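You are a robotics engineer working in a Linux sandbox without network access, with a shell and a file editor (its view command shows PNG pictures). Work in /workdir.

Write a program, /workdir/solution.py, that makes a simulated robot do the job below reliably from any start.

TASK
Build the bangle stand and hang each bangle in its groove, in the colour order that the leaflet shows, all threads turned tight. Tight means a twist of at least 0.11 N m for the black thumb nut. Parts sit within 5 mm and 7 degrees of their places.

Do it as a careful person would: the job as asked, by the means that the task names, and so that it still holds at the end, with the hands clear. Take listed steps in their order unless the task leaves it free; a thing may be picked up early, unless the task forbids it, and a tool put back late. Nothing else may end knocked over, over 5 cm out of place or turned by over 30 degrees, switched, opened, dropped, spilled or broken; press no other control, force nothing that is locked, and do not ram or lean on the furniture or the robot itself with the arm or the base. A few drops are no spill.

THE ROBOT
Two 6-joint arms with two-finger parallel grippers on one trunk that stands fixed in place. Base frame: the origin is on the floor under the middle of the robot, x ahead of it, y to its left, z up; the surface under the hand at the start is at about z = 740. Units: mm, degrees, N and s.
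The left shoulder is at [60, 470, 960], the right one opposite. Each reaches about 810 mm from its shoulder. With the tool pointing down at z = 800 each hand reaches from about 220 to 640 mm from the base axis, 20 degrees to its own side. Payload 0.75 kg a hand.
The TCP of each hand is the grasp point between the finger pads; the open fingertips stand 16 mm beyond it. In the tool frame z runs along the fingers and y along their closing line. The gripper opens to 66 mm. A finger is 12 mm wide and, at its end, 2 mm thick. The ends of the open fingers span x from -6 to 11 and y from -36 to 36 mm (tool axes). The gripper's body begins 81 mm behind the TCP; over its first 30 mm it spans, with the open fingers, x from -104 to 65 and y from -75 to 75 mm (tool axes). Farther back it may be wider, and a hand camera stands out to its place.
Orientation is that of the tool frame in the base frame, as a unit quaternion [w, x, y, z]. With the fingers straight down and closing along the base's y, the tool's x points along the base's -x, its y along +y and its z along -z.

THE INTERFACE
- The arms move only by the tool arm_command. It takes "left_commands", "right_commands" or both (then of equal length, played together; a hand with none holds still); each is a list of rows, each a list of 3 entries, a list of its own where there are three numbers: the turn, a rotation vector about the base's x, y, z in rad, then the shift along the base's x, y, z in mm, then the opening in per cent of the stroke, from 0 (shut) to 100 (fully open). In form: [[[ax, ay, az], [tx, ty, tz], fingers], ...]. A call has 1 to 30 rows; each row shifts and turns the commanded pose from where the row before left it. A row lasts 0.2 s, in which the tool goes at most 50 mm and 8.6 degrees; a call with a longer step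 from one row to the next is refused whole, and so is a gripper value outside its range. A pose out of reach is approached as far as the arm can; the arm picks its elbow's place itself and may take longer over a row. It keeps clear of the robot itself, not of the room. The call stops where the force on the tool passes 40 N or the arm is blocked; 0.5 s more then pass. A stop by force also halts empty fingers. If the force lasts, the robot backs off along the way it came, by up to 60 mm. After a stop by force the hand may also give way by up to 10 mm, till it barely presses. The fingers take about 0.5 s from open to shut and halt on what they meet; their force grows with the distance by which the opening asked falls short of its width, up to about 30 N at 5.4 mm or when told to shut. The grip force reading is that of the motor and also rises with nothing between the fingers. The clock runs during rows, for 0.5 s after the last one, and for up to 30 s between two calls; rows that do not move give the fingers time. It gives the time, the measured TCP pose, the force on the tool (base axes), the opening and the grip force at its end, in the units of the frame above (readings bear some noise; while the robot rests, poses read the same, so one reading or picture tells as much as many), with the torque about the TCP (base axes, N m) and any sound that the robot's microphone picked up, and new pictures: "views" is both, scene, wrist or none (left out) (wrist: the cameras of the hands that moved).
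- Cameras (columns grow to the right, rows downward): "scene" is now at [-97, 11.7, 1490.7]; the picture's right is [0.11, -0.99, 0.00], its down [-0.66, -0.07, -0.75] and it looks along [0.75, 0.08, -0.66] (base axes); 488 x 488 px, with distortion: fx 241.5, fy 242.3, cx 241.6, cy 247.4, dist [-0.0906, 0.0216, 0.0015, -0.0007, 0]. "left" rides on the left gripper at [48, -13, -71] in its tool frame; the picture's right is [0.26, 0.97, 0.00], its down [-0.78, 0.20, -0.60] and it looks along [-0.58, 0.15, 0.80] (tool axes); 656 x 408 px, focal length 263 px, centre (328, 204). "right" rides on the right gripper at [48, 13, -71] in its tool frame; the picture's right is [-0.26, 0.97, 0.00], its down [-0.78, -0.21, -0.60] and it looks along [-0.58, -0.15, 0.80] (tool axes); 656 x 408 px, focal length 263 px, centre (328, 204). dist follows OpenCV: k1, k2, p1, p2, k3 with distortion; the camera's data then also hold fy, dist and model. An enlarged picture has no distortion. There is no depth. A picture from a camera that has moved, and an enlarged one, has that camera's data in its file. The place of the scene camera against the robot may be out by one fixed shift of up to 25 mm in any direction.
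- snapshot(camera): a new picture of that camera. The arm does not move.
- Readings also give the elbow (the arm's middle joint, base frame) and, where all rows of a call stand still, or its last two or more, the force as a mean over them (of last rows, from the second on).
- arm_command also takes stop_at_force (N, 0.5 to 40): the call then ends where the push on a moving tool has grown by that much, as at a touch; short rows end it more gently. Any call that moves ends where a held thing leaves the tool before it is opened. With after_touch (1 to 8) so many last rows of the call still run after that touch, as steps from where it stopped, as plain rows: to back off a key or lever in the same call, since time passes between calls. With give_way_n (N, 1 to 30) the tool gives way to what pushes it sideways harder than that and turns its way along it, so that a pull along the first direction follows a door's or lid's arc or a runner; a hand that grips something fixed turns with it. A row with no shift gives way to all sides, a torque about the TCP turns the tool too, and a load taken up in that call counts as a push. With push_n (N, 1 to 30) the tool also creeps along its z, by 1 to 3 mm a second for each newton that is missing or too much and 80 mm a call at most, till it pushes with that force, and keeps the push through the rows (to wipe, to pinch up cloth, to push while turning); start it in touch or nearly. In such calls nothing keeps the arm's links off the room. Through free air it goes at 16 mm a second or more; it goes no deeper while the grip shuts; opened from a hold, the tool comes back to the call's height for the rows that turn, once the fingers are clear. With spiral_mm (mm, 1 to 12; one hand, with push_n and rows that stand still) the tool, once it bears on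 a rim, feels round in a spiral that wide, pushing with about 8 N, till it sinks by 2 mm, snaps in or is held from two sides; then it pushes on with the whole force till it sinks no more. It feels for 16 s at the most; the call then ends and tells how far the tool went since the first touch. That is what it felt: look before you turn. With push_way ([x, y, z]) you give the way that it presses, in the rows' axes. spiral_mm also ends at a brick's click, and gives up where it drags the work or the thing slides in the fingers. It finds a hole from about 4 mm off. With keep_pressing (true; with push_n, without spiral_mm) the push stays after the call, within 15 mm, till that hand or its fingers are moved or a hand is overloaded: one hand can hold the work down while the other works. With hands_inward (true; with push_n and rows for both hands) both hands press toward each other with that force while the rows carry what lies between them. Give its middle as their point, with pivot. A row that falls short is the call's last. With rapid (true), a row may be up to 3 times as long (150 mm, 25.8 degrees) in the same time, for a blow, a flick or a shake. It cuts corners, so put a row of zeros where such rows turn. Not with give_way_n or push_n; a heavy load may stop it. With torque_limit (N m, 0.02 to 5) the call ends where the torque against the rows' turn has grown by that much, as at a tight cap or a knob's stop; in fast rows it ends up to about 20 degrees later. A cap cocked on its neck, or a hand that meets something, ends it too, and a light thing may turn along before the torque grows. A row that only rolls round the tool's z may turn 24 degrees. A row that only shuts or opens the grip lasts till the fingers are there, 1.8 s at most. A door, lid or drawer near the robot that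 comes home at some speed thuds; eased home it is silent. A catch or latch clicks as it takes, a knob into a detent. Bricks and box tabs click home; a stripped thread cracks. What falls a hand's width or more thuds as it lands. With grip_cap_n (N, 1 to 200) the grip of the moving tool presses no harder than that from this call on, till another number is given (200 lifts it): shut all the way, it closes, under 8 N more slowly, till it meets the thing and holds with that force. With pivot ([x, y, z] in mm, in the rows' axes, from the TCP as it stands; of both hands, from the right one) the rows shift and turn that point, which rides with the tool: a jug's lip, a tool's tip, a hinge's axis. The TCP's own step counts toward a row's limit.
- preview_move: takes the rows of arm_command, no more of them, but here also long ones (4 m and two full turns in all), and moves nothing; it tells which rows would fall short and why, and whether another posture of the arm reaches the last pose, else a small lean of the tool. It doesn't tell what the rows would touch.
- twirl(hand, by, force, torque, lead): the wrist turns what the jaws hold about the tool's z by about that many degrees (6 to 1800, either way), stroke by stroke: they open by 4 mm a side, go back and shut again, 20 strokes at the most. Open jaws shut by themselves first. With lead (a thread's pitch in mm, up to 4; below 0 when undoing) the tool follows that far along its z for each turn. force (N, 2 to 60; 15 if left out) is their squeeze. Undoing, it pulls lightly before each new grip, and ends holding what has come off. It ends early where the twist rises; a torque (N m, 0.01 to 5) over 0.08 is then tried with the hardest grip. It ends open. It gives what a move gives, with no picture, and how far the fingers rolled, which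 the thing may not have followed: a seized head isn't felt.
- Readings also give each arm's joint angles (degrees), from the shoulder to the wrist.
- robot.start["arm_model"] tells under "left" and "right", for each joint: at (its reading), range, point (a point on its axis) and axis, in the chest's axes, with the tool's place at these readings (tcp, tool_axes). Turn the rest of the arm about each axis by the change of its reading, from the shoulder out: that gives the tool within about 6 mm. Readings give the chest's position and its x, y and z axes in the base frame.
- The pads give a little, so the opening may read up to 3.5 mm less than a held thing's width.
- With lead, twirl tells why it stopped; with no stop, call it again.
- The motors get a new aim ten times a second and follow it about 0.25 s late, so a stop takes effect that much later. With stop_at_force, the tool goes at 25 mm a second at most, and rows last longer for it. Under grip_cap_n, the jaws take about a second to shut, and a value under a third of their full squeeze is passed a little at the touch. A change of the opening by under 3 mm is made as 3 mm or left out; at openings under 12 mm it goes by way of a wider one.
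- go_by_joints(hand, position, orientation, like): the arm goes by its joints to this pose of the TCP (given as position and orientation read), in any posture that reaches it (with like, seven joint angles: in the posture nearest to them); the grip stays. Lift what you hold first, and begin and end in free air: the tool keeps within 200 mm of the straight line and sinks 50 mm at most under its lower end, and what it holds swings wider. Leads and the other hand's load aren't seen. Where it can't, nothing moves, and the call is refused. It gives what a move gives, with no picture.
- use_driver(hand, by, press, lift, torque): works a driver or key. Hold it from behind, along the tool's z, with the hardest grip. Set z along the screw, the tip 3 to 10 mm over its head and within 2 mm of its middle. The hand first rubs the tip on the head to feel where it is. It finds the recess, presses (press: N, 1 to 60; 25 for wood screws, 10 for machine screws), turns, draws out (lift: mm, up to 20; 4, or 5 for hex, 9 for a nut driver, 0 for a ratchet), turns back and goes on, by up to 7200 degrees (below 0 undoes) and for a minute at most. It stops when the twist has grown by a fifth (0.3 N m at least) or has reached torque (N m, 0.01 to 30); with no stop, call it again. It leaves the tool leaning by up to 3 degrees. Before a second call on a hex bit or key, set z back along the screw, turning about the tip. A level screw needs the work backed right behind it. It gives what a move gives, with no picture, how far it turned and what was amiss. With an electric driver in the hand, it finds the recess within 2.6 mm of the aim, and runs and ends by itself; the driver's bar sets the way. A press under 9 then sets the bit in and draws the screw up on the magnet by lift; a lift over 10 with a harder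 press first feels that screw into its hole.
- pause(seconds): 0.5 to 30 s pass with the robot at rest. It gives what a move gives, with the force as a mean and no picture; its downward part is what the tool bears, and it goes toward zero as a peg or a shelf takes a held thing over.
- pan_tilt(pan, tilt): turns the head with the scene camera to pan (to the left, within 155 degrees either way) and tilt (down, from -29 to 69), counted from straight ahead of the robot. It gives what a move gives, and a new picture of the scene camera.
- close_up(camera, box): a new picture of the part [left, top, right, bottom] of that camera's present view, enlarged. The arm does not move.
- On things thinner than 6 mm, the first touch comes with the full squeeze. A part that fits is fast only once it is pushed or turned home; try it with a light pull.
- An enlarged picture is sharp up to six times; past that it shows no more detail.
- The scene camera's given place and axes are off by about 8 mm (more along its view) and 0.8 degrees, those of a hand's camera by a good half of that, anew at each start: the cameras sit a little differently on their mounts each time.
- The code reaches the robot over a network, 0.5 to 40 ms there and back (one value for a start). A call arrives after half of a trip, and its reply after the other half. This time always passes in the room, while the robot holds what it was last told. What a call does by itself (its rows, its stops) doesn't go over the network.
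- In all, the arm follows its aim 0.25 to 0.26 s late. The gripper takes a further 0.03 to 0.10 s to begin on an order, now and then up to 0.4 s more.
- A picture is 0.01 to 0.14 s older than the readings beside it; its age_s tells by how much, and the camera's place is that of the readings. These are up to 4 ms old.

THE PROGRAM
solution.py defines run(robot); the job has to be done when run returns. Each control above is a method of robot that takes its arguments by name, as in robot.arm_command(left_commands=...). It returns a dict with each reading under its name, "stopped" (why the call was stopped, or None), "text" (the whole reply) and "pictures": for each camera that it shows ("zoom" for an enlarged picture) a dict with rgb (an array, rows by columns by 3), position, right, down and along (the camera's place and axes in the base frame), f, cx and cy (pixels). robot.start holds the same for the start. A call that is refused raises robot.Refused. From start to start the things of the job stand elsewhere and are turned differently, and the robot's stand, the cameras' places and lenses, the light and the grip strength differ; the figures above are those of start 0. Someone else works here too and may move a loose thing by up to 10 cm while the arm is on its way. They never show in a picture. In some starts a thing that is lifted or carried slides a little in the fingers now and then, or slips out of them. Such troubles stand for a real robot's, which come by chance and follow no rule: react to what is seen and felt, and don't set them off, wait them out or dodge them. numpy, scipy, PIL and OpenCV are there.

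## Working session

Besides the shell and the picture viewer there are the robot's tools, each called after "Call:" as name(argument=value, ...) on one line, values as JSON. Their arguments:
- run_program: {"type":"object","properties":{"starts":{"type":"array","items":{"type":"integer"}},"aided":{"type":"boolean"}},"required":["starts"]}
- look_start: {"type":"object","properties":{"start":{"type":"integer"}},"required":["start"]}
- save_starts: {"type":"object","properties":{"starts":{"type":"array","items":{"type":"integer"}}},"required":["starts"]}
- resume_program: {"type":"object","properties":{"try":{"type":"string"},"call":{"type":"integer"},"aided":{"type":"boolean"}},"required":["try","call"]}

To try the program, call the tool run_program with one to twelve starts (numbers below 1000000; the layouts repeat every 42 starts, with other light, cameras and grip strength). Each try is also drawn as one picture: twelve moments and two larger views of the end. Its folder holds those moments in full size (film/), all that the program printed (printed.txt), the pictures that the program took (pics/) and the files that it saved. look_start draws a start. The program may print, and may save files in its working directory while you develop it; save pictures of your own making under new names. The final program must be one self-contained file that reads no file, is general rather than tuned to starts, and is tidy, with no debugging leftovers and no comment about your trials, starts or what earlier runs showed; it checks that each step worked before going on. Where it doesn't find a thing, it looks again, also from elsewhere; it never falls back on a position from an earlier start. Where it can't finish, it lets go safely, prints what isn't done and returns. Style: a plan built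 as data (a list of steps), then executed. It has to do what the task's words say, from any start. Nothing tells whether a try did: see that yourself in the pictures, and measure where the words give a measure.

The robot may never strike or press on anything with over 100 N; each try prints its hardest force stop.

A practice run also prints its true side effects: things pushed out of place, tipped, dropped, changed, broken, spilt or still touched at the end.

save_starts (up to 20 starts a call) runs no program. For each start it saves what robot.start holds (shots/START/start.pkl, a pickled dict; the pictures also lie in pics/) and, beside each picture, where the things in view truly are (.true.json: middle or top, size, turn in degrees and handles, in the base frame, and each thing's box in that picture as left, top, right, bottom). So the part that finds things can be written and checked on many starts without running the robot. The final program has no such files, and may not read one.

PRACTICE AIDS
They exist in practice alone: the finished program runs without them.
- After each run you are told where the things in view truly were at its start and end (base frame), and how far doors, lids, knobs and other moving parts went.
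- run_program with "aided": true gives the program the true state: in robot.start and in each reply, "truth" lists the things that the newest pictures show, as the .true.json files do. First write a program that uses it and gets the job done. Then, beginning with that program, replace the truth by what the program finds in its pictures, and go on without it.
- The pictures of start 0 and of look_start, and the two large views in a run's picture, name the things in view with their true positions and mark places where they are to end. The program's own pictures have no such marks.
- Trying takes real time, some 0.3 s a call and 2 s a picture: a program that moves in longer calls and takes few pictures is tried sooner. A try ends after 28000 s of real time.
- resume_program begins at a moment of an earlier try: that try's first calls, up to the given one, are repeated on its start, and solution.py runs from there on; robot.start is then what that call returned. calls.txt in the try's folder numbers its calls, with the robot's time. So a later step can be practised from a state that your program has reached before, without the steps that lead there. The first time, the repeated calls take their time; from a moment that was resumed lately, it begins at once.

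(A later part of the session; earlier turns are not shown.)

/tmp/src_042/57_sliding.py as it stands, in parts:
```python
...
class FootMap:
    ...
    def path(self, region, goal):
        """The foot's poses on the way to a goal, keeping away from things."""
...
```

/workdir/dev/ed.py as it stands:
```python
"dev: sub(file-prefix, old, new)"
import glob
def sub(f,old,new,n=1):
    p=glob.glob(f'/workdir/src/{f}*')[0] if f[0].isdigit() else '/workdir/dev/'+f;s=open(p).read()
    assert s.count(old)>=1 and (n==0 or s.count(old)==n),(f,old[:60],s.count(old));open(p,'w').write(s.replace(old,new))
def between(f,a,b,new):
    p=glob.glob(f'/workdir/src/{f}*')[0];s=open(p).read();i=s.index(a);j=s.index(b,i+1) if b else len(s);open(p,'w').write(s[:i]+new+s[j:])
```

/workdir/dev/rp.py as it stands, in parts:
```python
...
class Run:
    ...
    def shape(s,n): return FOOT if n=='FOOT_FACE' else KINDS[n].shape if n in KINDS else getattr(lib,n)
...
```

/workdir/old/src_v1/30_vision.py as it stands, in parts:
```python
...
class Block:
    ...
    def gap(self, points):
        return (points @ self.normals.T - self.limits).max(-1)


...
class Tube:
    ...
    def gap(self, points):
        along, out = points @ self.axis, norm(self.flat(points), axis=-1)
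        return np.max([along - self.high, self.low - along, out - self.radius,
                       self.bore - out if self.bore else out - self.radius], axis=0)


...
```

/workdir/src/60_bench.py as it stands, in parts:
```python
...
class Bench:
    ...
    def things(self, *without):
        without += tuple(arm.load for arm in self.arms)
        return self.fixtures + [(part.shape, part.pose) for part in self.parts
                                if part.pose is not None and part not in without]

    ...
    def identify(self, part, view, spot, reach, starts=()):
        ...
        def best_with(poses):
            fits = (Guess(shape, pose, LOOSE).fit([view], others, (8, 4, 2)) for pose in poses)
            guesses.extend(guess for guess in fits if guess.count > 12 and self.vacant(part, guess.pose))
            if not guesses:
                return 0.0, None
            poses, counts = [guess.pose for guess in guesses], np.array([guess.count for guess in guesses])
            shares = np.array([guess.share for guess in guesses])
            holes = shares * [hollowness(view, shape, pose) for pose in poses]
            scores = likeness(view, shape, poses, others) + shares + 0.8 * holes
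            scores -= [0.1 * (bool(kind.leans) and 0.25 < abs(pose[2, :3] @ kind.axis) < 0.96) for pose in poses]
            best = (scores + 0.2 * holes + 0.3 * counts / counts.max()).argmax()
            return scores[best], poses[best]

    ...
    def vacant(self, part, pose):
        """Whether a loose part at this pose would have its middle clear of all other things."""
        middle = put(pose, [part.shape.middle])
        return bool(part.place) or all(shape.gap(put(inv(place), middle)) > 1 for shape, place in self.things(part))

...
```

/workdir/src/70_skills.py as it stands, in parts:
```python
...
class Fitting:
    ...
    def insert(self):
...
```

```bash
cd /workdir; cat src/70_skills.py
```

```text
# ------------------------------------------------------------ getting ready

def clear_view(bench):
    for arm in bench.arms:
        arm.follow(paced(arm, [arm.q, arm.joints_for(PARK[arm.hand])])).go()


def level_head(bench):
    """Find the foot, and correct the head's height and tilt so that the foot lies level on the table."""
    seen = bench.search_foot(spread([1, 1, 4], 20)).pose
    upright = turn_about(bench.head.pose[:3, 3], np.cross(seen[:3, 2], EZ))
    correction = shift(z=FOOT_TOP - (upright @ seen)[2, 3]) @ upright
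    bench.head.pose, seen = correction @ bench.head.pose, correction @ seen
    bench.foot.pose, bench.foot.place = level(seen[:3, 3], yaw_of(seen[:3, 0])), "foot"


def find_tray(bench, overview, side):
    """A tray's pose, from its dark floor and then its wooden rim."""
    _, rough = find_rectangle(overview, is_darker, TRAY_HALF, 200, 25, shift(470, 300 * side, TRAY_FLOOR),
                              (150, 110), 4.0, range(-24, 25, 6))
    view = bench.look(bench.head, square(rough[:3, 3], 150, 60), 20)
    _, pose = find_rectangle(view, is_wood, TRAY_HALF, 6, 6, level(rough[:3, 3]), 60, 2.0, range(-24, 25, 2))
    score, pose = find_rectangle(view, is_wood, TRAY_HALF, 5, 5, pose, 6, 1.5, np.arange(-1.5, 2, 0.5))
    if score < 0.1:
        raise Trouble("a tray is not in sight")
    # Rolls may hide the left tray's near rim, and its post holder hides the far one.
    options = [pose @ shift(x=x) for x in range(-40, 41, 2)]
    return options[likeness(view, FULL_HOLDER, options).argmax()] if side > 0 else pose


def find_leaflet(overview, tray):
    """The leaflet stands behind a tray: its lower edge is a dark line, and its print is busy."""
    _, pose = find_line(overview, shift(tray[0, 3] + 240, tray[1, 3] + 40, TABLE), (110, 150), range(-12, 26), dark_line)
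    colour, valid = overview.plan(pose @ turned(y=-75) @ shift(x=140), (110, 400), 4.0)
    busy = (np.abs(np.diff(colour.mean(-1), axis=1)).clip(0, 8) * valid[:, 1:]).mean(1)
    return pose @ shift(y=4 * np.convolve(busy, np.ones(100), "same").argmax() - 400)


def fill_slots(bench, parts, slots):
    """Tell which of these parts stands in which slot of a holder."""
    view = bench.look(bench.head, np.vstack([put(slot, part.shape.corners) for slot in slots for part in parts]), 15)
    scores = np.array([likeness(view, part.shape, slots, bench.things()) for part in parts])
    for row, column in zip(*linear_sum_assignment(-scores)):
        parts[row].pose = slots[column]
    for part in parts:
        guess = Guess(part.shape, part.pose, spread(2, [2, 2, 1])).fit([view], bench.things(part), (6, 3, 2))
        part.pose = guess.pose if guess.share > 0.2 else None


def survey(bench):
    overview = bench.look(bench.head, WORK_AREA, 0)
    left, right = (find_tray(bench, overview, side) for side in (1, -1))
    _, bench.edge = find_line(overview, shift((left + right)[0, 3] / 2 - 220, 0, TABLE), (80, 300), range(-4, 5), brightening)
    bench.fixtures = [(TRAY, left), (POST_HOLDER, left), (TRAY, right), (RACK, right), (SIGN_HOLDER, right),
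                      (LEAFLET, find_leaflet(overview, right))]
    trays = {"post": left, "roll": left, "bangle": right, "nut": right, "sign": right}
    bench.parts = [bench.foot] + [Part(place.part, trays[place.part.split()[-1]][:3, 3]) for place in PLACES.values()]
    for family, slots in (("post", POST_SLOTS), ("bangle", RACK_SLOTS), ("sign", SIGN_SLOTS)):
        fill_slots(bench, [part for part in bench.parts if part.name.endswith(family)],
                   [trays[family] @ slot for slot in slots])
    for part in bench.parts:
        if part.pose is None:
            bench.find(part, bench.head, part.seen, 230)


def calibration_poses(bench, arm):
    """Poses in which a hand's camera sees the foot, with the joints as different as may be."""
    space, toward = bench.space(arm), yaw_of(bench.foot.pose[:3, 3] - arm.shoulder)
    for swing, tilt, height in ((0, 0, 1010), (-65, 12, 960), (-50, -22, 930), (0, 30, 900),
                                (55, -20, 960), (70, 20, 990), (20, -10, 900), (-25, 35, 1000),
                                (30, 35, 950), (-35, 25, 880), (10, 20, 1060)):
        pose = tool_pose([0, 0, height], toward + swing, tilt)
        eye, sight = put(pose, arm.mount[:3, 3]), pose[:3, :3] @ unit([-0.33, 0, 1])
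        pose[:2, 3] = (bench.foot.pose[:3, 3] - eye - sight * (FOOT_TOP - eye[2]) / sight[2])[:2]
        for nearer in range(0, 200, 10):
            option = shift(*-nearer * heading(toward)) @ pose
            q = arm.joints_for(option)
            if arm.allows(q, 8) and min(space.gap(*body) for body in moving_bodies(arm, q)) >= ROOMY:
                yield option
                break


def calibrate(bench, hand):
    """Learn where an arm and its camera truly are, from views of its fingers and of the foot."""
    arm = next(arm for arm in bench.arms if arm.hand == hand)
    for number, pose in enumerate(islice(calibration_poses(bench, arm), 7)):
        bench.travel(arm, pose, 40.0)
        if number == 0:
            arm.sight_fingers()
        bench.locate_foot()
        arm.sight(FOOT, bench.foot.pose, bench.things(bench.foot))
    bench.park(arm)
    if sum(q is not None for q, *_ in arm.sights) < 4:
        raise Trouble(f"the {hand} camera does not see the foot")


def reach_in(arm, tool, grasp, force=FULL_GRIP):
    """Close in on a grasp from the standoff, and shut the jaws on it."""
    for back, step in ((13, 15), (0, 5)):
        pose = tool @ shift(z=-back)
        arm.line(pose, step).go().settle(pose, within=1.3, turn_within=1.5, tries=3)
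        if apart(arm.pose, pose)[0] > 7:
            let_go(arm, grasp.opening)
            raise Trouble(f"something is in the way of the {arm.hand} hand")
    width = arm.grip(force)
    if not -min(2.5, 0.7 * grasp.width) < width - grasp.width < (3 if grasp.lean is IDENTITY else 7):
        let_go(arm, grasp.opening)
        raise Trouble(f"the {arm.hand} hand closed to {width:.0f} mm instead of {grasp.width:.0f}")


def let_go(arm, opening, back=STANDOFF):
    """Take all strain off, open the jaws and draw back."""
    arm.load = None
    arm.relax().jaws(opening).go(free=False)
    poses = [arm.pose @ shift(z=-share * back) for share in (1, 0.7, 0.4)]
    arm.line(next((pose for pose in poses if arm.allows(arm.joints_for(pose))), arm.pose), 10).go()


def slide_foot(bench, arm, grasp, path):
    """Pull the foot along a path. It trails the soft arm, so each pull is reckoned from where it has got to."""
    bench.park(bench.other(arm))
    arm.opening = grasp.opening
    bench.travel(arm, bench.foot.pose @ grasp.pose @ shift(z=-STANDOFF))
    planned = bench.foot.pose
    bench.locate_foot()
    guess = Guess(FOOT, bench.foot.pose, spread(1, 3)).fit([arm.look()], bench.things(bench.foot))
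    if guess.share < 0.4 or apart(planned, guess.pose)[0] > 8:
        raise Trouble("the foot is no longer where it was")
    reach_in(arm, guess.pose @ grasp.pose, grasp)
    hold, lead = inv(bench.foot.pose) @ arm.pose, bench.foot.pose
    for goal in path[1:-1:2] + 5 * path[-1:]:
        before, lead, grip = lead, goal @ inv(bench.foot.pose) @ lead, inv(arm.pose) @ bench.foot.pose
        count = int(max(np.divide(apart(before, lead), (10, 5)))) + 1
        joints = [arm.joints_for(blend(before, lead, (i + 1) / count) @ hold) for i in range(count)]
        if not all(arm.allows(q) for q in joints) or not near(lead, goal, 50, 25):
            break
        trailing = arm.follow(joints).go(free=False).pose @ grip
        bench.locate_foot(level(np.r_[trailing[:2, 3], FOOT_TOP], yaw_of(trailing[:3, 0])))
        if near(bench.foot.pose, path[-1], 4, 2):
            break
    let_go(arm, grasp.opening)


def bring_foot(bench):
    """Slide and turn the foot to where both arms can work over it."""
    for part in bench.parts:
        if part.pose is None:
            bench.seek(part)
    for done in range(6):
        bench.locate_foot()
        floor = FootMap(bench)
        for arm, grasp, region, goal in floor.strokes(0.7 * done ** 2):
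            tool = bench.foot.pose @ grasp.pose
            if tightness(Space(bench.things(bench.foot)), arm, [tool, tool @ shift(z=-STANDOFF)], grasp.opening) < np.inf:
                slide_foot(bench, arm, grasp, floor.path(region, goal))
                break
        else:
            return


# ---------------------------------------------------------------- assembly

# A move takes a part and brings it to a goal: the name of a place, or a pose on the table, from where it goes on.
Move = namedtuple("Move", "cost part choice goal")
DETOUR = 5.0     # the cost of putting a part down on its way


def lift_for(part, pose):
    """How far a part is lifted straight up. For a bangle that hangs, or lies flat, a little is enough."""
    return part.kind.lift if part.kind.gates or not part.place and abs(pose[2, 1]) < 0.5 else 8


def pick_visit(bench, arm, part, pose, may_clear=False):
    """The ways to take a part. Loose bangles near it may be cleared away first."""
    movable = [other for other in bench.parts if may_clear and other is not part and other.name.endswith("bangle")
               and other.pose is not None and not other.place and apart(other.pose, pose)[0] < 230]
    return Visit(Space(bench.things(part, *movable)), arm, pose, lift_for(part, pose) * EZ,
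                 part.kind.symmetries, part.kind.grasps, taking=True, movable=movable)


def place_visit(bench, arm, part, name, grasps):
    end, start = put(target := bench.target(name), way_in(name))
    return Visit(Space(bench.things(part)), arm, frame(target[:3, :3], end), start - end,
                 part.kind.symmetries, grasps, tilt=0 if part.kind.gates else 30)


def rest_visit(bench, arm, part, pose, grasps):
    return Visit(Space(bench.things(part)), arm, shift(z=1) @ pose, 30 * EZ, part.kind.symmetries, grasps)


def direct_choice(bench, part, pose, name):
    """The best way to take a part at a pose and bring it to a place without letting go."""
    return min((choose(pick_visit(bench, arm, part, pose, True), place_visit(bench, arm, part, name, part.kind.grasps))
                for arm in bench.arms), key=first)


def stepping_stones(bench, name):
    """Free places of the same sort, where a post or a roll can be taken anew by either hand."""
    return [other for other, place in PLACES.items()
            if other != name and other.endswith(name.split()[-1]) and other.endswith(("post", "roll"))
            and bench.mounted(place.parent) and not bench.mounted(other)]


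def best_move(bench, part, name):
    """The best way to bring a part to its place: at once, or by way of another place of its sort."""
    choice = direct_choice(bench, part, part.pose, name)
    moves = [Move(choice.cost, part, choice, name)]
    for stone in stepping_stones(bench, name) if choice.cost > 8 else ():
        choice = direct_choice(bench, part, part.pose, stone)
        if choice.arm:
            onward = direct_choice(bench, part, bench.target(stone) @ shift(z=part.kind.stop), name)
            moves.append(Move(choice.cost + onward.cost + 2, part, choice, stone))
    return min(moves, key=first)


def free_rests(bench, part):
    """Poses in which a part can be put down with room around it, those on its way to the stand first."""
    space, trays = Space(bench.things(part)), [pose[1, 3] for shape, pose in bench.fixtures if shape is TRAY]
    spots = [np.array([bench.edge[0, 3] + x, y, 0])
             for x in range(70, 330, 40) for y in np.arange(min(trays) - 170, max(trays) + 100, 40)]
    spots = [spot + bench.ground(spot) * EZ for spot in spots if bench.ground(spot) < FOOT_TOP and spot[1] > WALL_Y + 90]
    spots.sort(key=lambda spot: norm((spot - bench.foot.pose[:3, 3])[:2] * [2, 1]) + 0.7 * norm(spot - part.pose[:3, 3]))
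    for spot, (rest, yaws) in product(spots, part.kind.rests):
        size = np.ptp(put(rest, part.shape.corners), axis=0)
        steady = size[2] < 5.5 * size[:2].min()
        for yaw in range(0, int(yaws[-1]) + 1, 45) if steady else ():
            pose = level(spot, yaw) @ shift(*-put(rest, part.shape.middle)[:2]) @ rest
            corners = put(pose, part.shape.corners)
            if (corners[:, 0].min() > bench.edge[0, 3] + 15 and space.gap(part.shape, shift(z=14) @ pose) > 13
                    and all(bench.ground(corner) == spot[2] for corner in corners[::5])):
                yield pose


def take(bench, part, choice):
    """Pick a part up. Returns False if others had to be cleared away first, or if it lies otherwise than it seemed."""
    arm, grasp = choice.arm, choice.grasp
    if choice.blockers:
        set_aside(bench, choice.blockers[0])
        return False
    bench.watch(bench.other(arm))
    planned = part.pose @ choice.symmetries[0]
    part.pose, arm.opening = planned, grasp.opening
    bench.travel(arm, planned @ grasp.pose @ grasp.lean @ shift(z=-STANDOFF))
    part.pose = seen = bench.sight_part(arm, part)
    if not near(seen, planned, 14, 20):
        return False
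    tool, lift = seen @ grasp.pose @ grasp.lean, lift_for(part, seen)
    try:
        reach_in(arm, tool, grasp, FULL_GRIP if grasp.lean is IDENTITY else 8)
    except Trouble:
        if not part.place:
            part.lose(seen[:3, 3])
        raise
    arm.load, arm.held, arm.grasp = part, inv(grasp.pose), grasp
    if apart(arm.line(shift(z=lift) @ tool, 10).go(free=False).pose, shift(z=lift) @ tool)[0] > 11:
        arm.line(tool, 10).go(free=False)
        let_go(arm, grasp.opening)
        raise Trouble(f"the {part.name} does not come free")
    part.place = None
    if arm.squeeze != FULL_GRIP:
        arm.grip()
    return True


def put_down(bench, arm, *poses):
    """Set the held part down: at a given pose, or wherever there is room, or else where it came from."""
    part, grasp = arm.load, arm.grasp._replace(pose=inv(arm.held))
    for pose in chain(poses, free_rests(bench, part), [part.pose]):
        choice = choose(rest_visit(bench, arm, part, pose, [grasp]), effort=60)
        if choice.arm and bench.has_way(arm, shift(z=30) @ (tool := pose @ choice.symmetries[0] @ grasp.pose)):
            bench.travel(arm, shift(z=30) @ tool)
            arm.line(shift(z=6) @ tool, 8).go().settle(shift(z=6) @ tool, within=2, turn_within=2, tries=2)
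            arm.push(tool, -2 * EZ, tool[:3, 3])
            part.pose = pose
            return let_go(arm, grasp.opening)
    raise Trouble(f"there is no room to put the {part.name} down")


def transfer(bench, part, picks, pose, limit):
    """The best way, if there is one under a limit of cost, to take a part and put it down at a pose."""
    rests = [rest_visit(bench, pick.arm, part, pose, part.kind.grasps) for pick in picks]
    choice = min((choose(pick, rest, effort=100, limit=limit) for pick, rest in zip(picks, rests)), key=first)
    if choice.arm and bench.has_way(choice.arm, shift(z=30) @ pose @ choice.symmetries[1] @ choice.grasp.pose):
        return choice
    return NO_CHOICE


def set_aside(bench, part):
    """Put a bangle down near where it is, but well away from the stand and from the other parts."""
    others = [other.pose for other in bench.parts if other.pose is not None and not other.name.endswith("bangle")]

    def cost(pose):
        distance, angle = apart(likest(part.kind, pose, part.pose), part.pose)
        return distance + angle + 4 * max(0, 220 - min(apart(pose, other)[0] for other in others))

    picks = [pick_visit(bench, arm, part, part.pose) for arm in bench.arms]
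    for number, pose in enumerate(sorted(free_rests(bench, part), key=cost)[:60]):
        choice = transfer(bench, part, picks, pose, 5 + number)
        if choice.arm:
            return take(bench, part, choice) and put_down(bench, choice.arm, pose)
    raise Trouble(f"the {part.name} is in the way and cannot be moved")


def best_detour(bench, part, name, limit):
    """The cheapest way to put a part down in a pose from which it can go to its place; failing that, in another pose."""
    best, tried = Move(limit, part, NO_CHOICE, None), 0
    picks = [pick for arm in bench.arms if choose(pick := pick_visit(bench, arm, part, part.pose, True)).arm]
    goals = [place_visit(bench, arm, part, goal, part.kind.grasps)
             for goal in [name] + stepping_stones(bench, name) for arm in bench.arms]
    for pose in free_rests(bench, part) if picks else ():
        choice = transfer(bench, part, picks, pose, best.cost - DETOUR)
        if choice.arm:
            again = {arm: pick_visit(bench, arm, part, pose) for arm in bench.arms}
            onward = min(choose(again[goal.arm], goal, effort=150).cost for goal in goals)
            changed = apart(likest(part.kind, pose, part.pose), part.pose)[1] > 40
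            cost = choice.cost + DETOUR + min(onward, 50 if changed else 100)
            best = min(best, Move(cost, part, choice, pose), key=first)
            tried += best.cost < 50
        if best.cost < DETOUR + 7 + tried / 8 or tried > 60:
            break
    return best


def advance(bench, name):
    """Bring a part for a place one step on: find it, clear the way to it, or move it. Or have it in a hand."""
    finished = list(takewhile(name.__ne__, PLACES))
    parts = [part for part in bench.parts if part.name == PLACES[name].part and part.place not in finished]
    if any(part.pose is None and bench.seek(part) for part in parts):
        return
    parts = [part for part in parts if part.place == name] or [part for part in parts if part.pose is not None]
    if not parts:
        raise Trouble(f"the {PLACES[name].part} is nowhere to be seen")
    move = min((best_move(bench, part, name) for part in parts), key=first)
    for part in parts:
        if move.cost > DETOUR + 7:
            move = min(move, best_detour(bench, part, name, move.cost), key=first)
    if not move.choice.arm:
        raise Trouble(f"the {PLACES[name].part} cannot be taken where it lies")
    if take(bench, move.part, move.choice):
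        if not isinstance(move.goal, str):
            put_down(bench, move.choice.arm, move.goal)
        elif move.goal != name:
            seat(bench, move.choice.arm, move.goal)


class Fitting:
    """A held part on its way into a place. Points are given in the place's frame, for the part's origin."""

    def __init__(self, bench, arm, name):
        self.bench, self.arm, self.name, self.kind = bench, arm, name, arm.load.kind
        self.end, self.start = way_in(name)
        self.symmetry = inv(likest(self.kind, arm.pose @ arm.held, bench.target(name))) @ arm.pose @ arm.held

    def tool(self, point):
        return self.bench.target(self.name) @ shift(*point) @ self.symmetry @ inv(self.arm.held)

    def where(self):
        return put(inv(self.bench.target(self.name)), (self.arm.pose @ self.arm.held)[:3, 3])

    def measure(self, doubt=HELD):
        self.bench.measure_load(self.arm, self.name, doubt)

    def settle(self, point, **options):
        tip = point + EZ * self.kind.shape.corners[:, 2].min() * bool(self.kind.gates)
        return self.arm.settle(self.tool(point), put(self.bench.target(self.name), tip), **options)

    def under_way(self):
        """Whether the part is between the start of its way and the end, or on its roll."""
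        way, here = self.start - self.end, self.where() - self.end
        along = here @ unit(way)
        upright = apart(self.symmetry, inv(self.bench.target(self.name)) @ self.arm.pose @ self.arm.held)[1] < 10
        return upright and -25 < along < norm(way) - 10 and norm(here - along * unit(way)) < 15

    def approach(self):
        """Bring the part to the start of its way in, and see how it sits in the hand there."""
        self.bench.locate_foot()
        if self.under_way():
            return self.measure()
        for _ in range(3):
            grasp = self.arm.grasp._replace(pose=inv(self.arm.held))
            choice = choose(place_visit(self.bench, self.arm, self.arm.load, self.name, [grasp]))
            if not choice.arm:
                put_down(self.bench, self.arm)
                raise Trouble("the part cannot be brought to its place as it is held")
            self.symmetry = choice.symmetries[0]
            planned = self.tool(self.start)
            self.bench.travel(self.arm, planned)
            self.bench.watch(self.bench.other(self.arm))
            self.bench.locate_foot()
            self.measure(CARRIED)
            if near(self.tool(self.start), planned, 12, 7):
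                return

    def enter(self, gate):
        """Line the part up just over a gate and ease it in; if it lands on the rim, try a little to the side."""
        for offset in [0 * EX] * 2 + [0.9 * heading(yaw) for yaw in (0, 180, 90, 270)]:
            self.arm.line(self.tool((gate + 4) * EZ), 6).go()
            self.settle((gate + 3) * EZ, within=1.2, weights=(1, 1, 0.6), tries=3)
            self.measure()
            self.settle(offset + (gate + 1.5) * EZ, within=0.5, turn_within=1.0, weights=(1, 1, 0.35))
            self.settle(offset + (gate - 5) * EZ, within=0.6, turn_within=1.5, weights=(1, 1, 0.4), tries=4, free=False)
            if self.where()[2] < gate - 3:
                return
        trouble = Trouble(f"the {self.arm.load.name} does not go in")
        if self.kind.flip is not None and gate == self.kind.gates[0]:     # it may be held the wrong way up
            self.arm.line(self.tool(self.start), 6).go()
            put_down(self.bench, self.arm)
        raise trouble

    def insert(self):
        for gate in self.kind.gates:
            if self.where()[2] > gate - 4:
                self.enter(gate)
        for force, rock, enough in ((4, 0 * EX, 2), (9, 1.5 * EX, 2.5), (9, -1.5 * EX, 3),
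                                    (12, 1.5 * EY, 3.5), (12, -1.5 * EY, 4)):
            tip = self.bench.target(self.name)[:3, 3]
            self.arm.line(self.tool(self.end), 4).go(free=False)
            self.arm.push(turn_about(tip, rad(rock)) @ self.tool(self.end), -force * EZ, tip)
            self.measure()
            if self.where()[2] < self.end[2] + enough:
                return
            if self.where()[2] > self.kind.gates[-1] - 2:
                break
        if self.where()[2] > self.kind.gates[-1] - 5:     # deeper in, it is let go to settle by its weight
            raise Trouble(f"the {self.arm.load.name} does not go home")

    def thread(self):
        """Pass a bangle over its roll, clear of it, and lower it into the groove."""
        if not self.under_way():
            self.arm.line(self.tool(self.start), 10).go()
            self.settle(self.start, within=2.0, turn_within=2.5, tries=3)
        self.arm.line(self.tool(self.end), 10).go()
        self.measure()
        self.settle(self.end - 3 * EZ, within=1.5, turn_within=1.5, tries=3)
        self.settle(5.5 * EZ, within=1.2, turn_within=1.5, tries=3, free=False)


def mount(bench, name):
    for _ in range(14):
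        if PLACES[name].part == "nut" and bench.mounted(name):
            return
        for arm in bench.arms:
            if arm.load and arm.load.name == PLACES[name].part:
                return seat(bench, arm, name)
            if arm.load:
                put_down(bench, arm)
        advance(bench, name)
    raise Trouble(f"there is no way to bring the {PLACES[name].part} to its place")


def seat(bench, arm, name):
    """Put the held part in a place, let go, and see that it sits there."""
    part, fitting = arm.load, Fitting(bench, arm, name)
    fitting.approach()
    fitting.insert() if part.kind.gates else fitting.thread()
    part.pose, part.place = bench.target(name) @ shift(z=part.kind.stop), name
    let_go(arm, arm.grasp.opening)
    bench.inspect(arm, name)
    if part.kind.stop:
        if not on_stud(bench, name):
            raise Trouble(f"the {name} has not stayed on its stud")
        return
    distance, angle = bench.misfit(name)
    if distance > 4.2 or angle > 5.5:
        raise Trouble(f"the {name} sits {distance:.1f} mm and {angle:.1f} degrees from its place")


def on_stud(bench, name):
    """Whether a nut is on its stud. There the thread has caught it, so that it cannot be lifted off."""
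    nut = bench.mounted(name)
    if norm(put(inv(bench.target(name)), nut.pose[:3, 3])[:2]) > 9:
        nut.place = None
    return nut.place == name


NUT_OPENING, NUT_DEPTH = 35, 3.5
TIGHT = 0.12     # N m, a little over what a nut needs


def turning_range(bench, nut):
    """The arm, the slant and the range of yaws with which a nut is best turned."""
    space, options = Space(bench.things(nut)), [(np.inf,)]
    for tilt, arm in product(sorted(range(-24, 25, 6), key=abs), bench.arms):
        if (tilt / 9) ** 2 > min(options, key=first)[0]:
            break
        yaws = yaw_of(nut.pose[:3, 3] - arm.shoulder) + np.arange(150, -151, -15)
        tools = np.array([[pinch(nut.pose[:3, 3], yaw, tilt, NUT_DEPTH) @ shift(z=z) for z in (6, -24)] for yaw in yaws])
        costs = reach_cost(arm, tools[:, 0, :3, 3] - (HAND + 6) * tools[:, 0, :3, 2])
        costs = np.array([cost if cost == np.inf else cost + tightness(space, arm, pair @ shift(z=-3), NUT_OPENING)
                          for cost, pair in zip(costs, tools)])
        runs, count = ndimage.label(costs < np.inf)
        for run in range(1, count + 1):
            if (runs == run).sum() > 3:
                span = np.ptp(yaws[runs == run])
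                options.append((400 / span + (tilt / 9) ** 2 + 0.3 * costs[runs == run].mean(), arm, tilt, yaws[runs == run]))
    if len(options) == 1:
        raise Trouble("no arm can turn the nut")
    _, arm, tilt, yaws = min(options, key=first)
    return arm, tilt, np.linspace(yaws[0], yaws[-1], int(np.ptp(yaws) / 19) + 2)


def stroke(arm, tools, **options):
    """Turn a nut through tool poses, and come back with open jaws.

    Returns the share of the way that was made, which is 0 if the nut was missed, and whether its twist ended it.
    """
    if apart(arm.pose, tools[0])[0] > 8:
        arm.line(tools[0], 6).go()
    arm.settle(tools[0], within=1.5, turn_within=2.0, tries=3)
    joints, resisted = [arm.joints_for(tool) for tool in tools], False
    if not all(arm.allows(q) for q in joints):
        raise Trouble("the nut is out of reach")
    try:
        arm.jaws(0).follow(joints[1:], rapid=True).go(free=False, rapid=True, **options)
    except Stopped as stop:
        resisted = "torque" in str(stop)
    made, held = norm(joints - arm.q, axis=1).argmin(), arm.width > 15
    arm.relax().jaws(NUT_OPENING).follow(joints[:max(made, 1)][::-1], rapid=True).go(rapid=True)
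    return held * made / (len(joints) - 1), held and resisted


def tighten(bench, name):
    """Run a nut down in strokes till it resists, turn on till the fingers slip on it, and try its twist again."""
    mount(bench, name)
    nut = bench.mounted(name)
    arm, tilt, yaws = turning_range(bench, nut)
    bench.watch(bench.other(arm))
    arm.opening = NUT_OPENING
    bench.travel(arm, pinch(nut.pose[:3, 3], yaws[0], tilt, NUT_DEPTH) @ shift(z=-24))
    turns, forced, tight = np.inf, False, False
    for _ in range(int(THREAD * 360 / np.ptp(yaws)) + 8):
        if turns > 2:
            bench.locate_foot()
            drift, turns = bench.inspect(arm, name), 0.0
            left = put(inv(bench.target(name)), nut.pose[:3, 3])[2]
            if tight and left < 1:
                return let_go(arm, NUT_OPENING, 30)
            if tight or not on_stud(bench, name):
                break
            # The post wobbles in its hole, so the hand aims at the middle of that play.
            seat = put(drift, np.r_[put(bench.foot.pose, on_foot(name)[:3, 3])[:2], bench.target(name)[2, 3]])
        heights = np.clip(left - turns - (yaws[0] - yaws) / 360, 0, STUD)
        tools = [pinch(seat + height * EZ, yaw, tilt, NUT_DEPTH) for height, yaw in zip(heights, yaws)]
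        share, resisted = stroke(arm, tools, torque_limit=TIGHT)
        tight, forced = forced and resisted and share * np.ptp(yaws) < 65, resisted
        if forced and not tight:
            stroke(arm, tools[:3])
        turns += np.inf if tight or not share and not resisted else share * np.ptp(yaws) / 360
    let_go(arm, NUT_OPENING, 30)
    raise Trouble(f"the {name} does not run down tight")


def review(bench):
    """Look over the bangles once more, and hang anew any that has left its groove."""
    for name, place in PLACES.items():
        if not KINDS[place.part].gates:
            if bench.mounted(name):
                for arm in bench.arms:
                    bench.watch(arm)
                bench.inspect(bench.arm_near(bench.target(name)[:3, 3]), name)
            if not bench.mounted(name) or max(np.divide(bench.misfit(name), (4.5, 6.5))) > 1:
                mount(bench, name)


def rest_hands(bench):
    for arm in bench.arms:
        if arm.load:
            put_down(bench, arm)
    bench.park(*bench.arms)


def recover(bench):
    """After trouble: note what has been dropped, take empty hands away from what they are at, and find the foot."""
    for arm in bench.arms:
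        arm.cancel()
        arm.failures.append(arm.goal)
        if arm.load and not arm.holds():
            arm.load.lose((arm.pose @ arm.held)[:3, 3])
            arm.load = None
        if not arm.load and bench.fixtures and bench.space(arm).gap(*arm.bodies()[0]) < 8:
            let_go(arm, max(arm.opening, arm.width + 12))
    if bench.fixtures:
        try:
            bench.locate_foot()
        except Trouble:
            bench.park(*bench.arms)
            bench.locate_foot()
```

```bash
cd /workdir; cat src/80_plan.py; cat src/55_planning.py
```

```text
# ---------------------------------------------------------------- the plan

# needs names the place that has to be filled before a step can begin. Without a vital step, nothing more can be done.
Step = namedtuple("Step", "title action arguments needs vital", defaults=((), None, False))
ATTEMPTS = 6


def steps_for(name):
    yield Step(f"put the {name} in its place", mount, (name,), PLACES[name].parent)
    if PLACES[name].part == "nut":
        yield Step(f"turn the {name} tight", tighten, (name,), name)


PLAN = [
    Step("take the hands out of the view", clear_view, vital=True),
    Step("find the foot", level_head, vital=True),
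    Step("find the parts", survey, vital=True),
    *[Step(f"calibrate the {hand} arm", calibrate, (hand,), vital=True) for hand in SIDE],
    Step("set the foot where both arms reach it", bring_foot),
    *[step for name in PLACES for step in steps_for(name)],
    Step("check the stand", review),
]
HANDS_AWAY = Step("take the hands away", rest_hands)


def carry_out(bench, step, refused):
    """Try a step till it has worked. Returns whether it has."""
    for attempt in range(ATTEMPTS):
        try:
            if attempt or step is HANDS_AWAY:
                recover(bench)
            for arm in bench.arms if not attempt else ():
                arm.failures.clear()
            step.action(bench, *step.arguments)
            return True
        except (Trouble, refused) as trouble:
            print(f"Trying to {step.title}: {trouble}")
    return False


def run(robot):
    bench, undone, able = Bench(robot), [], True
    for step in PLAN:
        if not able or step.needs and not bench.mounted(step.needs):
            undone.append(step)
        elif not carry_out(bench, step, robot.Refused):
            undone.append(step)
            able = not step.vital and carry_out(bench, HANDS_AWAY, robot.Refused)
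    if not carry_out(bench, HANDS_AWAY, robot.Refused):
        undone.append(HANDS_AWAY)
    print("Not done: " + "; ".join(step.title for step in undone) if undone else "The stand is built and the bangles hang.")


# ---------------------------------------------------------------- planning

ROOMY = 45.0             # a gap that needs no further thought
LONGEST_REACH = 602.0    # from the shoulder to the wrist
STANDOFF = 45.0          # how far the tool stays back along its fingers before and after a grasp
TOO_NEAR, SETTING_ASIDE = 3.3, 6.0      # the cost from which a part counts as in the way, and that of moving it
PARK = {"left": tool_pose([290, 440, 1060]), "right": tool_pose([290, -430, 1060])}


class Space:
    """What an arm has to keep clear of: things as (shape, pose) pairs, the table and the side wall."""

    def __init__(self, things, room=True):
        self.points = np.vstack([put(pose, shape.points) for shape, pose in things]).T.copy()
        self.broad, self.room = [(shape, inv(pose)) for shape, pose in things if shape.radius > 130], room

    def gap(self, shape, pose):
        corners = put(pose, shape.corners)
        low, high = corners.min(0), corners.max(0)
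        close = self.points.T[((self.points > low[:, None] - ROOMY) & (self.points < high[:, None] + ROOMY)).all(0)]
        gaps = [other.gap(put(back, corners)) for other, back in self.broad]
        gaps += [low[2] - TABLE, low[1] - WALL_Y] * self.room
        return min([shape.gap(put(inv(pose), close)) if len(close) else ROOMY, ROOMY, *gaps])


def moving_bodies(arm, q):
    bodies = arm.bodies(q, max(arm.width, arm.opening))[:3]
    return bodies + ([(arm.load.shape, bodies[0][1] @ arm.held)] if arm.load else [])


def raised(arm, q, back, height):
    """The joints with the tool drawn back, and it and its load lifted to a height; nearer in, if that needs it."""
    tool = arm.links_at(q)[-1]
    lowest = min(put(pose, shape.corners)[:, 2].min() for shape, pose in moving_bodies(arm, q)) - back * tool[2, 2]
    tool = shift(z=max(0, height - lowest)) @ tool @ shift(z=-back)
    inward = unit((arm.shoulder - put(tool, -HAND * EZ)) * [1, 1, 0])
    options = (arm.joints_for(shift(*pull * inward) @ tool) for pull in range(0, 150, 10))
    return next((option for option in options if arm.allows(option)), q)


def paced(arm, vias):
    """Joint angles for each row of a move through vias, gathering and losing speed at its ends."""
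    fine = np.vstack([np.linspace(a, b, 10, endpoint=False) for a, b in zip(vias, vias[1:])] + [vias[-1]])
    poses = [links(arm.hand, q)[-1] for q in fine]
    rows = np.cumsum([0] + [max(np.divide(apart(a, b), (44, 7.6))) for a, b in zip(poses, poses[1:])])
    steps = np.arange(int(rows[-1]) + 3)
    speeds = np.minimum(1, np.minimum((steps + 1) / 2.5, (len(steps) - steps) / 4))
    return np.array([np.interp(np.cumsum(speeds) / speeds.sum() * rows[-1], rows, angles) for angles in fine.T]).T


def detours(arm):
    """Joint angles to pass through: none, those of the arm's parking place, then some all over its side of the table."""
    yield []
    yield [arm.joints_for(PARK[arm.hand])]
    for x, y, z in product((260, 400), (120, 300), (980, 1120)):
        point = np.array([x, y * SIDE[arm.hand], z])
        q = arm.joints_for(tool_pose(point, yaw_of(point - arm.shoulder), 20))
        if arm.allows(q):
            yield [q]


def route(space, arm, end, margin):
    """A path to some joint angles that keeps a margin from everything, or as much of it as its ends allow; or None."""
    ends = [(np.array([space.gap(*body) for body in moving_bodies(arm, q)]), arm.links_at(q)[-1]) for q in (arm.q, end)]

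    def shortfall(path, worst_allowed):
        worst, samples = 0.0, np.vstack([path, (path + np.vstack([arm.q, path[:-1]])) / 2])
        for q in samples[np.argsort(np.arange(len(samples)) % 5, kind="stable")]:
            if not arm.allows(q, -2):
                return np.inf
            bodies = moving_bodies(arm, q)
            needs = np.min([gaps - 2 + 0.2 * apart(bodies[0][1], pose)[0] for gaps, pose in ends], axis=0)
            worst = max(worst, (np.minimum(needs, margin) - [space.gap(*body) for body in bodies]).max())
            if worst >= worst_allowed:
                break
        return worst

    best = (0.6 * margin, None)
    for number, detour in enumerate(detours(arm)):
        for back, height in product((0, 60), (820, 880, 935, 985, 1040)):
            if best[0] <= 0 or number > 1 and best[1] is not None:
                return best[1]
            path = paced(arm, [arm.q, raised(arm, arm.q, back, height), *detour, raised(arm, end, back, height), end])
            best = min(best, (shortfall(path, best[0]), path), key=first)
    return best[1]


def reach_cost(arm, wrists):
    reach = norm(wrists - arm.shoulder, axis=-1)
    return np.where(reach < LONGEST_REACH, (np.maximum(reach - 540, 0) / 32) ** 2, np.inf)


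def strain(arm, tools, tilt=0.0):
    """A rough cost of tool poses: for a long reach, a slant other than the one wanted, and being like a failed one."""
    slant = deg(np.arccos(np.clip(-tools[..., 2, 2], -1, 1)))
    cost = reach_cost(arm, tools[..., :3, 3] - HAND * tools[..., :3, 2]) + ((slant - tilt) / 40) ** 2
    for pose in arm.failures:
        close = norm(tools[..., :3, 3] - pose[:3, 3], axis=-1) < 70
        cost += 1.5 * close * np.exp(3 * ((tools[..., :3, :3] * pose[:3, :3]).sum((-2, -1)) - 3))
    return cost


def nearness(space, arm, tools, opening, slack=0.0):
    """The cost of passing through tool poses, for what comes near the hand; infinite if it touches."""
    cost = 0.0
    for shape, enough in ((PALM[arm.hand], 20), (fingers(opening), 7)):
        gap = enough
        for tool in tools:
            gap = min(gap, space.gap(shape, tool) - slack)
            if gap < enough / 25:
                return np.inf
        cost += 0.8 * (enough / gap - 1)
    return cost


def tightness(space, arm, tools, opening):
    """The cost of passing through tool poses, for the hand and the arm; infinite if it cannot be done."""
    cost = nearness(space, arm, tools, opening)
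    if cost == np.inf:
        return cost
    joints = [arm.joints_for(tool) for tool in tools[:3]]
    if not all(arm.allows(q, 4) and space.gap(*arm.bodies(q)[2]) > 15 for q in joints):
        return np.inf
    if np.ptp(joints, axis=0).max() > rad(60):
        return np.inf
    return cost + 0.5 * (np.abs(joints)[:, [3, 5]].max() / rad(150)) ** 4


class Visit:
    """The ways in which an arm can hold a part at one pose, by grasp and symmetry.

    way is the shift that takes the part from there into free air. movable are parts that may be set aside first.
    """

    def __init__(self, space, arm, pose, way, symmetries, grasps, taking=False, tilt=0.0, movable=()):
        self.space, self.arm, self.way, self.symmetries, self.grasps = space, arm, way, symmetries, grasps
        self.movable, self.blockers = {part: Space([(part.shape, part.pose)], room=False) for part in movable}, {}
        holds = np.array([grasp.pose @ grasp.lean if taking else grasp.pose for grasp in grasps])
        self.tools = pose @ np.array(symmetries)[None] @ holds[:, None]
        self.cost = np.max([strain(arm, tools, tilt) for tools in
                            (self.tools, shift(*way) @ self.tools, self.tools @ shift(z=-STANDOFF))], axis=0)
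        self.cost += np.array([grasp.cost * taking for grasp in grasps])[:, None]
        self.examined = np.zeros(self.cost.shape, bool)

    def examine(self, *option):
        tool, opening = self.tools[option], self.grasps[option[0]].opening
        tools = [tool, shift(*self.way) @ tool, tool @ shift(z=-STANDOFF), tool @ shift(z=-STANDOFF / 2)]
        tools += [shift(*share * self.way) @ tool for share in np.linspace(0, 1, int(norm(self.way) / 25) + 2)[1:-1]]
        self.cost[option] += tightness(self.space, self.arm, tools, opening)
        self.examined[option] = True
        if self.cost[option] < np.inf:
            costs = {part: nearness(space, self.arm, tools, opening, 3.0) for part, space in self.movable.items()}
            self.blockers[option] = [part for part, cost in costs.items() if cost > TOO_NEAR]
            self.cost[option] += SETTING_ASIDE * len(self.blockers[option])
            self.cost[option] += max([0] + [cost for cost in costs.values() if cost <= TOO_NEAR])


Choice = namedtuple("Choice", "cost arm grasp symmetries blockers")
NO_CHOICE = Choice(np.inf, None, None, None, None)


def choose(*visits, effort=4000, limit=np.inf):
    """The cheapest grasp that serves all these visits of one arm, with the symmetry for each."""
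    for count in range(effort + 1):
        surcharge = np.inf if count == effort else 0.015 * count
        costs = [visit.cost + np.where(visit.examined, 0, surcharge) for visit in visits]
        totals = sum(cost.min(1) for cost in costs)
        grasp = totals.argmin()
        if totals[grasp] >= limit:
            return NO_CHOICE
        best = [(visit, cost[grasp].argmin()) for visit, cost in zip(visits, costs)]
        unknown = [(visit, index) for visit, index in best if not visit.examined[grasp, index]]
        if not unknown:
            return Choice(totals[grasp], visits[0].arm, visits[0].grasps[grasp],
                          [visit.symmetries[index] for visit, index in best], visits[0].blockers[grasp, best[0][1]])
        unknown[0][0].examine(grasp, unknown[0][1])
```

```bash
cd /workdir/dev; cat > /tmp/e1.py <<'EOF'
import sys; sys.path.insert(0,'/workdir/dev')
from ed import *
sub('60','if guess.count > 12 and self.vacant','if guess.count > 20 and self.vacant')
sub('60','''        """Whether a loose part at this pose would have its middle clear of all other things."""
        middle = put(pose, [part.shape.middle])
        return bool(part.place) or all(shape.gap(put(inv(place), middle)) > 1 for shape, place in self.things(part))''',
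'''        """Whether a loose part at this pose would have its middle over the table and clear of all other things."""
        middle = put(pose, [part.shape.middle])
        clear = all(shape.gap(put(inv(place), middle)) > 1 for shape, place in self.things(part))
        return bool(part.place) or clear and put(inv(self.edge), middle[0])[0] > -5''')
EOF
python /tmp/e1.py; cat t_mock.py; grep -n "def find_line" -A22 ../src/30_vision.py
```

```text
import os;os.environ['OMP_NUM_THREADS']=os.environ['OPENBLAS_NUM_THREADS']='1'
from mock import *
import sys,traceback
cv2.setNumThreads(1)
V='-v' in sys.argv;TR=float(os.environ.get('TR',0));STOP=os.environ.get('STOP')
for seed in [int(a) for a in sys.argv[1:] if a.isdigit()]:
    m=Mock(seed,TR,V);b=Bench(m);t0=time.process_time();ok=True
    try:
        for st in PLAN+[HANDS_AWAY]:
            m.step=st.title.replace('put the ','put ').replace(' in its place','');t,c,p,mt=m.t,time.process_time(),m.pics,m.mock_time
            ok=carry_out(b,st,Refused)
            if V: print(f'{m.step}: {m.t-t:.0f}s cpu {time.process_time()-c-(m.mock_time-mt):.1f} pics {m.pics-p}',flush=True)
            if not ok or (STOP and STOP in st.title): break
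    except Exception: traceback.print_exc();ok=False
    F=m.foot.pose;bad=m.verdict()
    print(seed,'OK' if not bad else 'BAD '+m.step+' %d %s'%(len(bad),bad[:2]),f'foot {F[:2,3].round()} {yaw_of(F[:3,0]):.0f} edge {m.edge:.0f} t {m.t:.0f} cpu {time.process_time()-t0-m.mock_time:.0f} calls {m.calls} pics {m.pics}',flush=True)
    if not V:
        for n in m.notes[:12]: print('    ',n)
    if not ok: cv2.imwrite(f'/tmp/fail{seed}.png',m.picture('scene',[120,150,400,430])['rgb'][...,::-1])
363:def find_line(view, around, half, yaws, response):
364-    """The frame, turned about a pose, along whose y axis a response of the picture is strongest, and that strength."""
365-    best = (-np.inf, None)
366-    for yaw in yaws:
367-        pose = around @ turned(z=yaw)
368-        colour, valid = view.plan(pose, half, 2.0)
369-        strength = np.median(response(colour.mean(-1)) * valid, axis=0)[5:-5]
370-        best = max(best, (strength.max(), pose @ shift(x=2.0 * strength.argmax() + 10 - half[0])), key=first)
371-    return best
```

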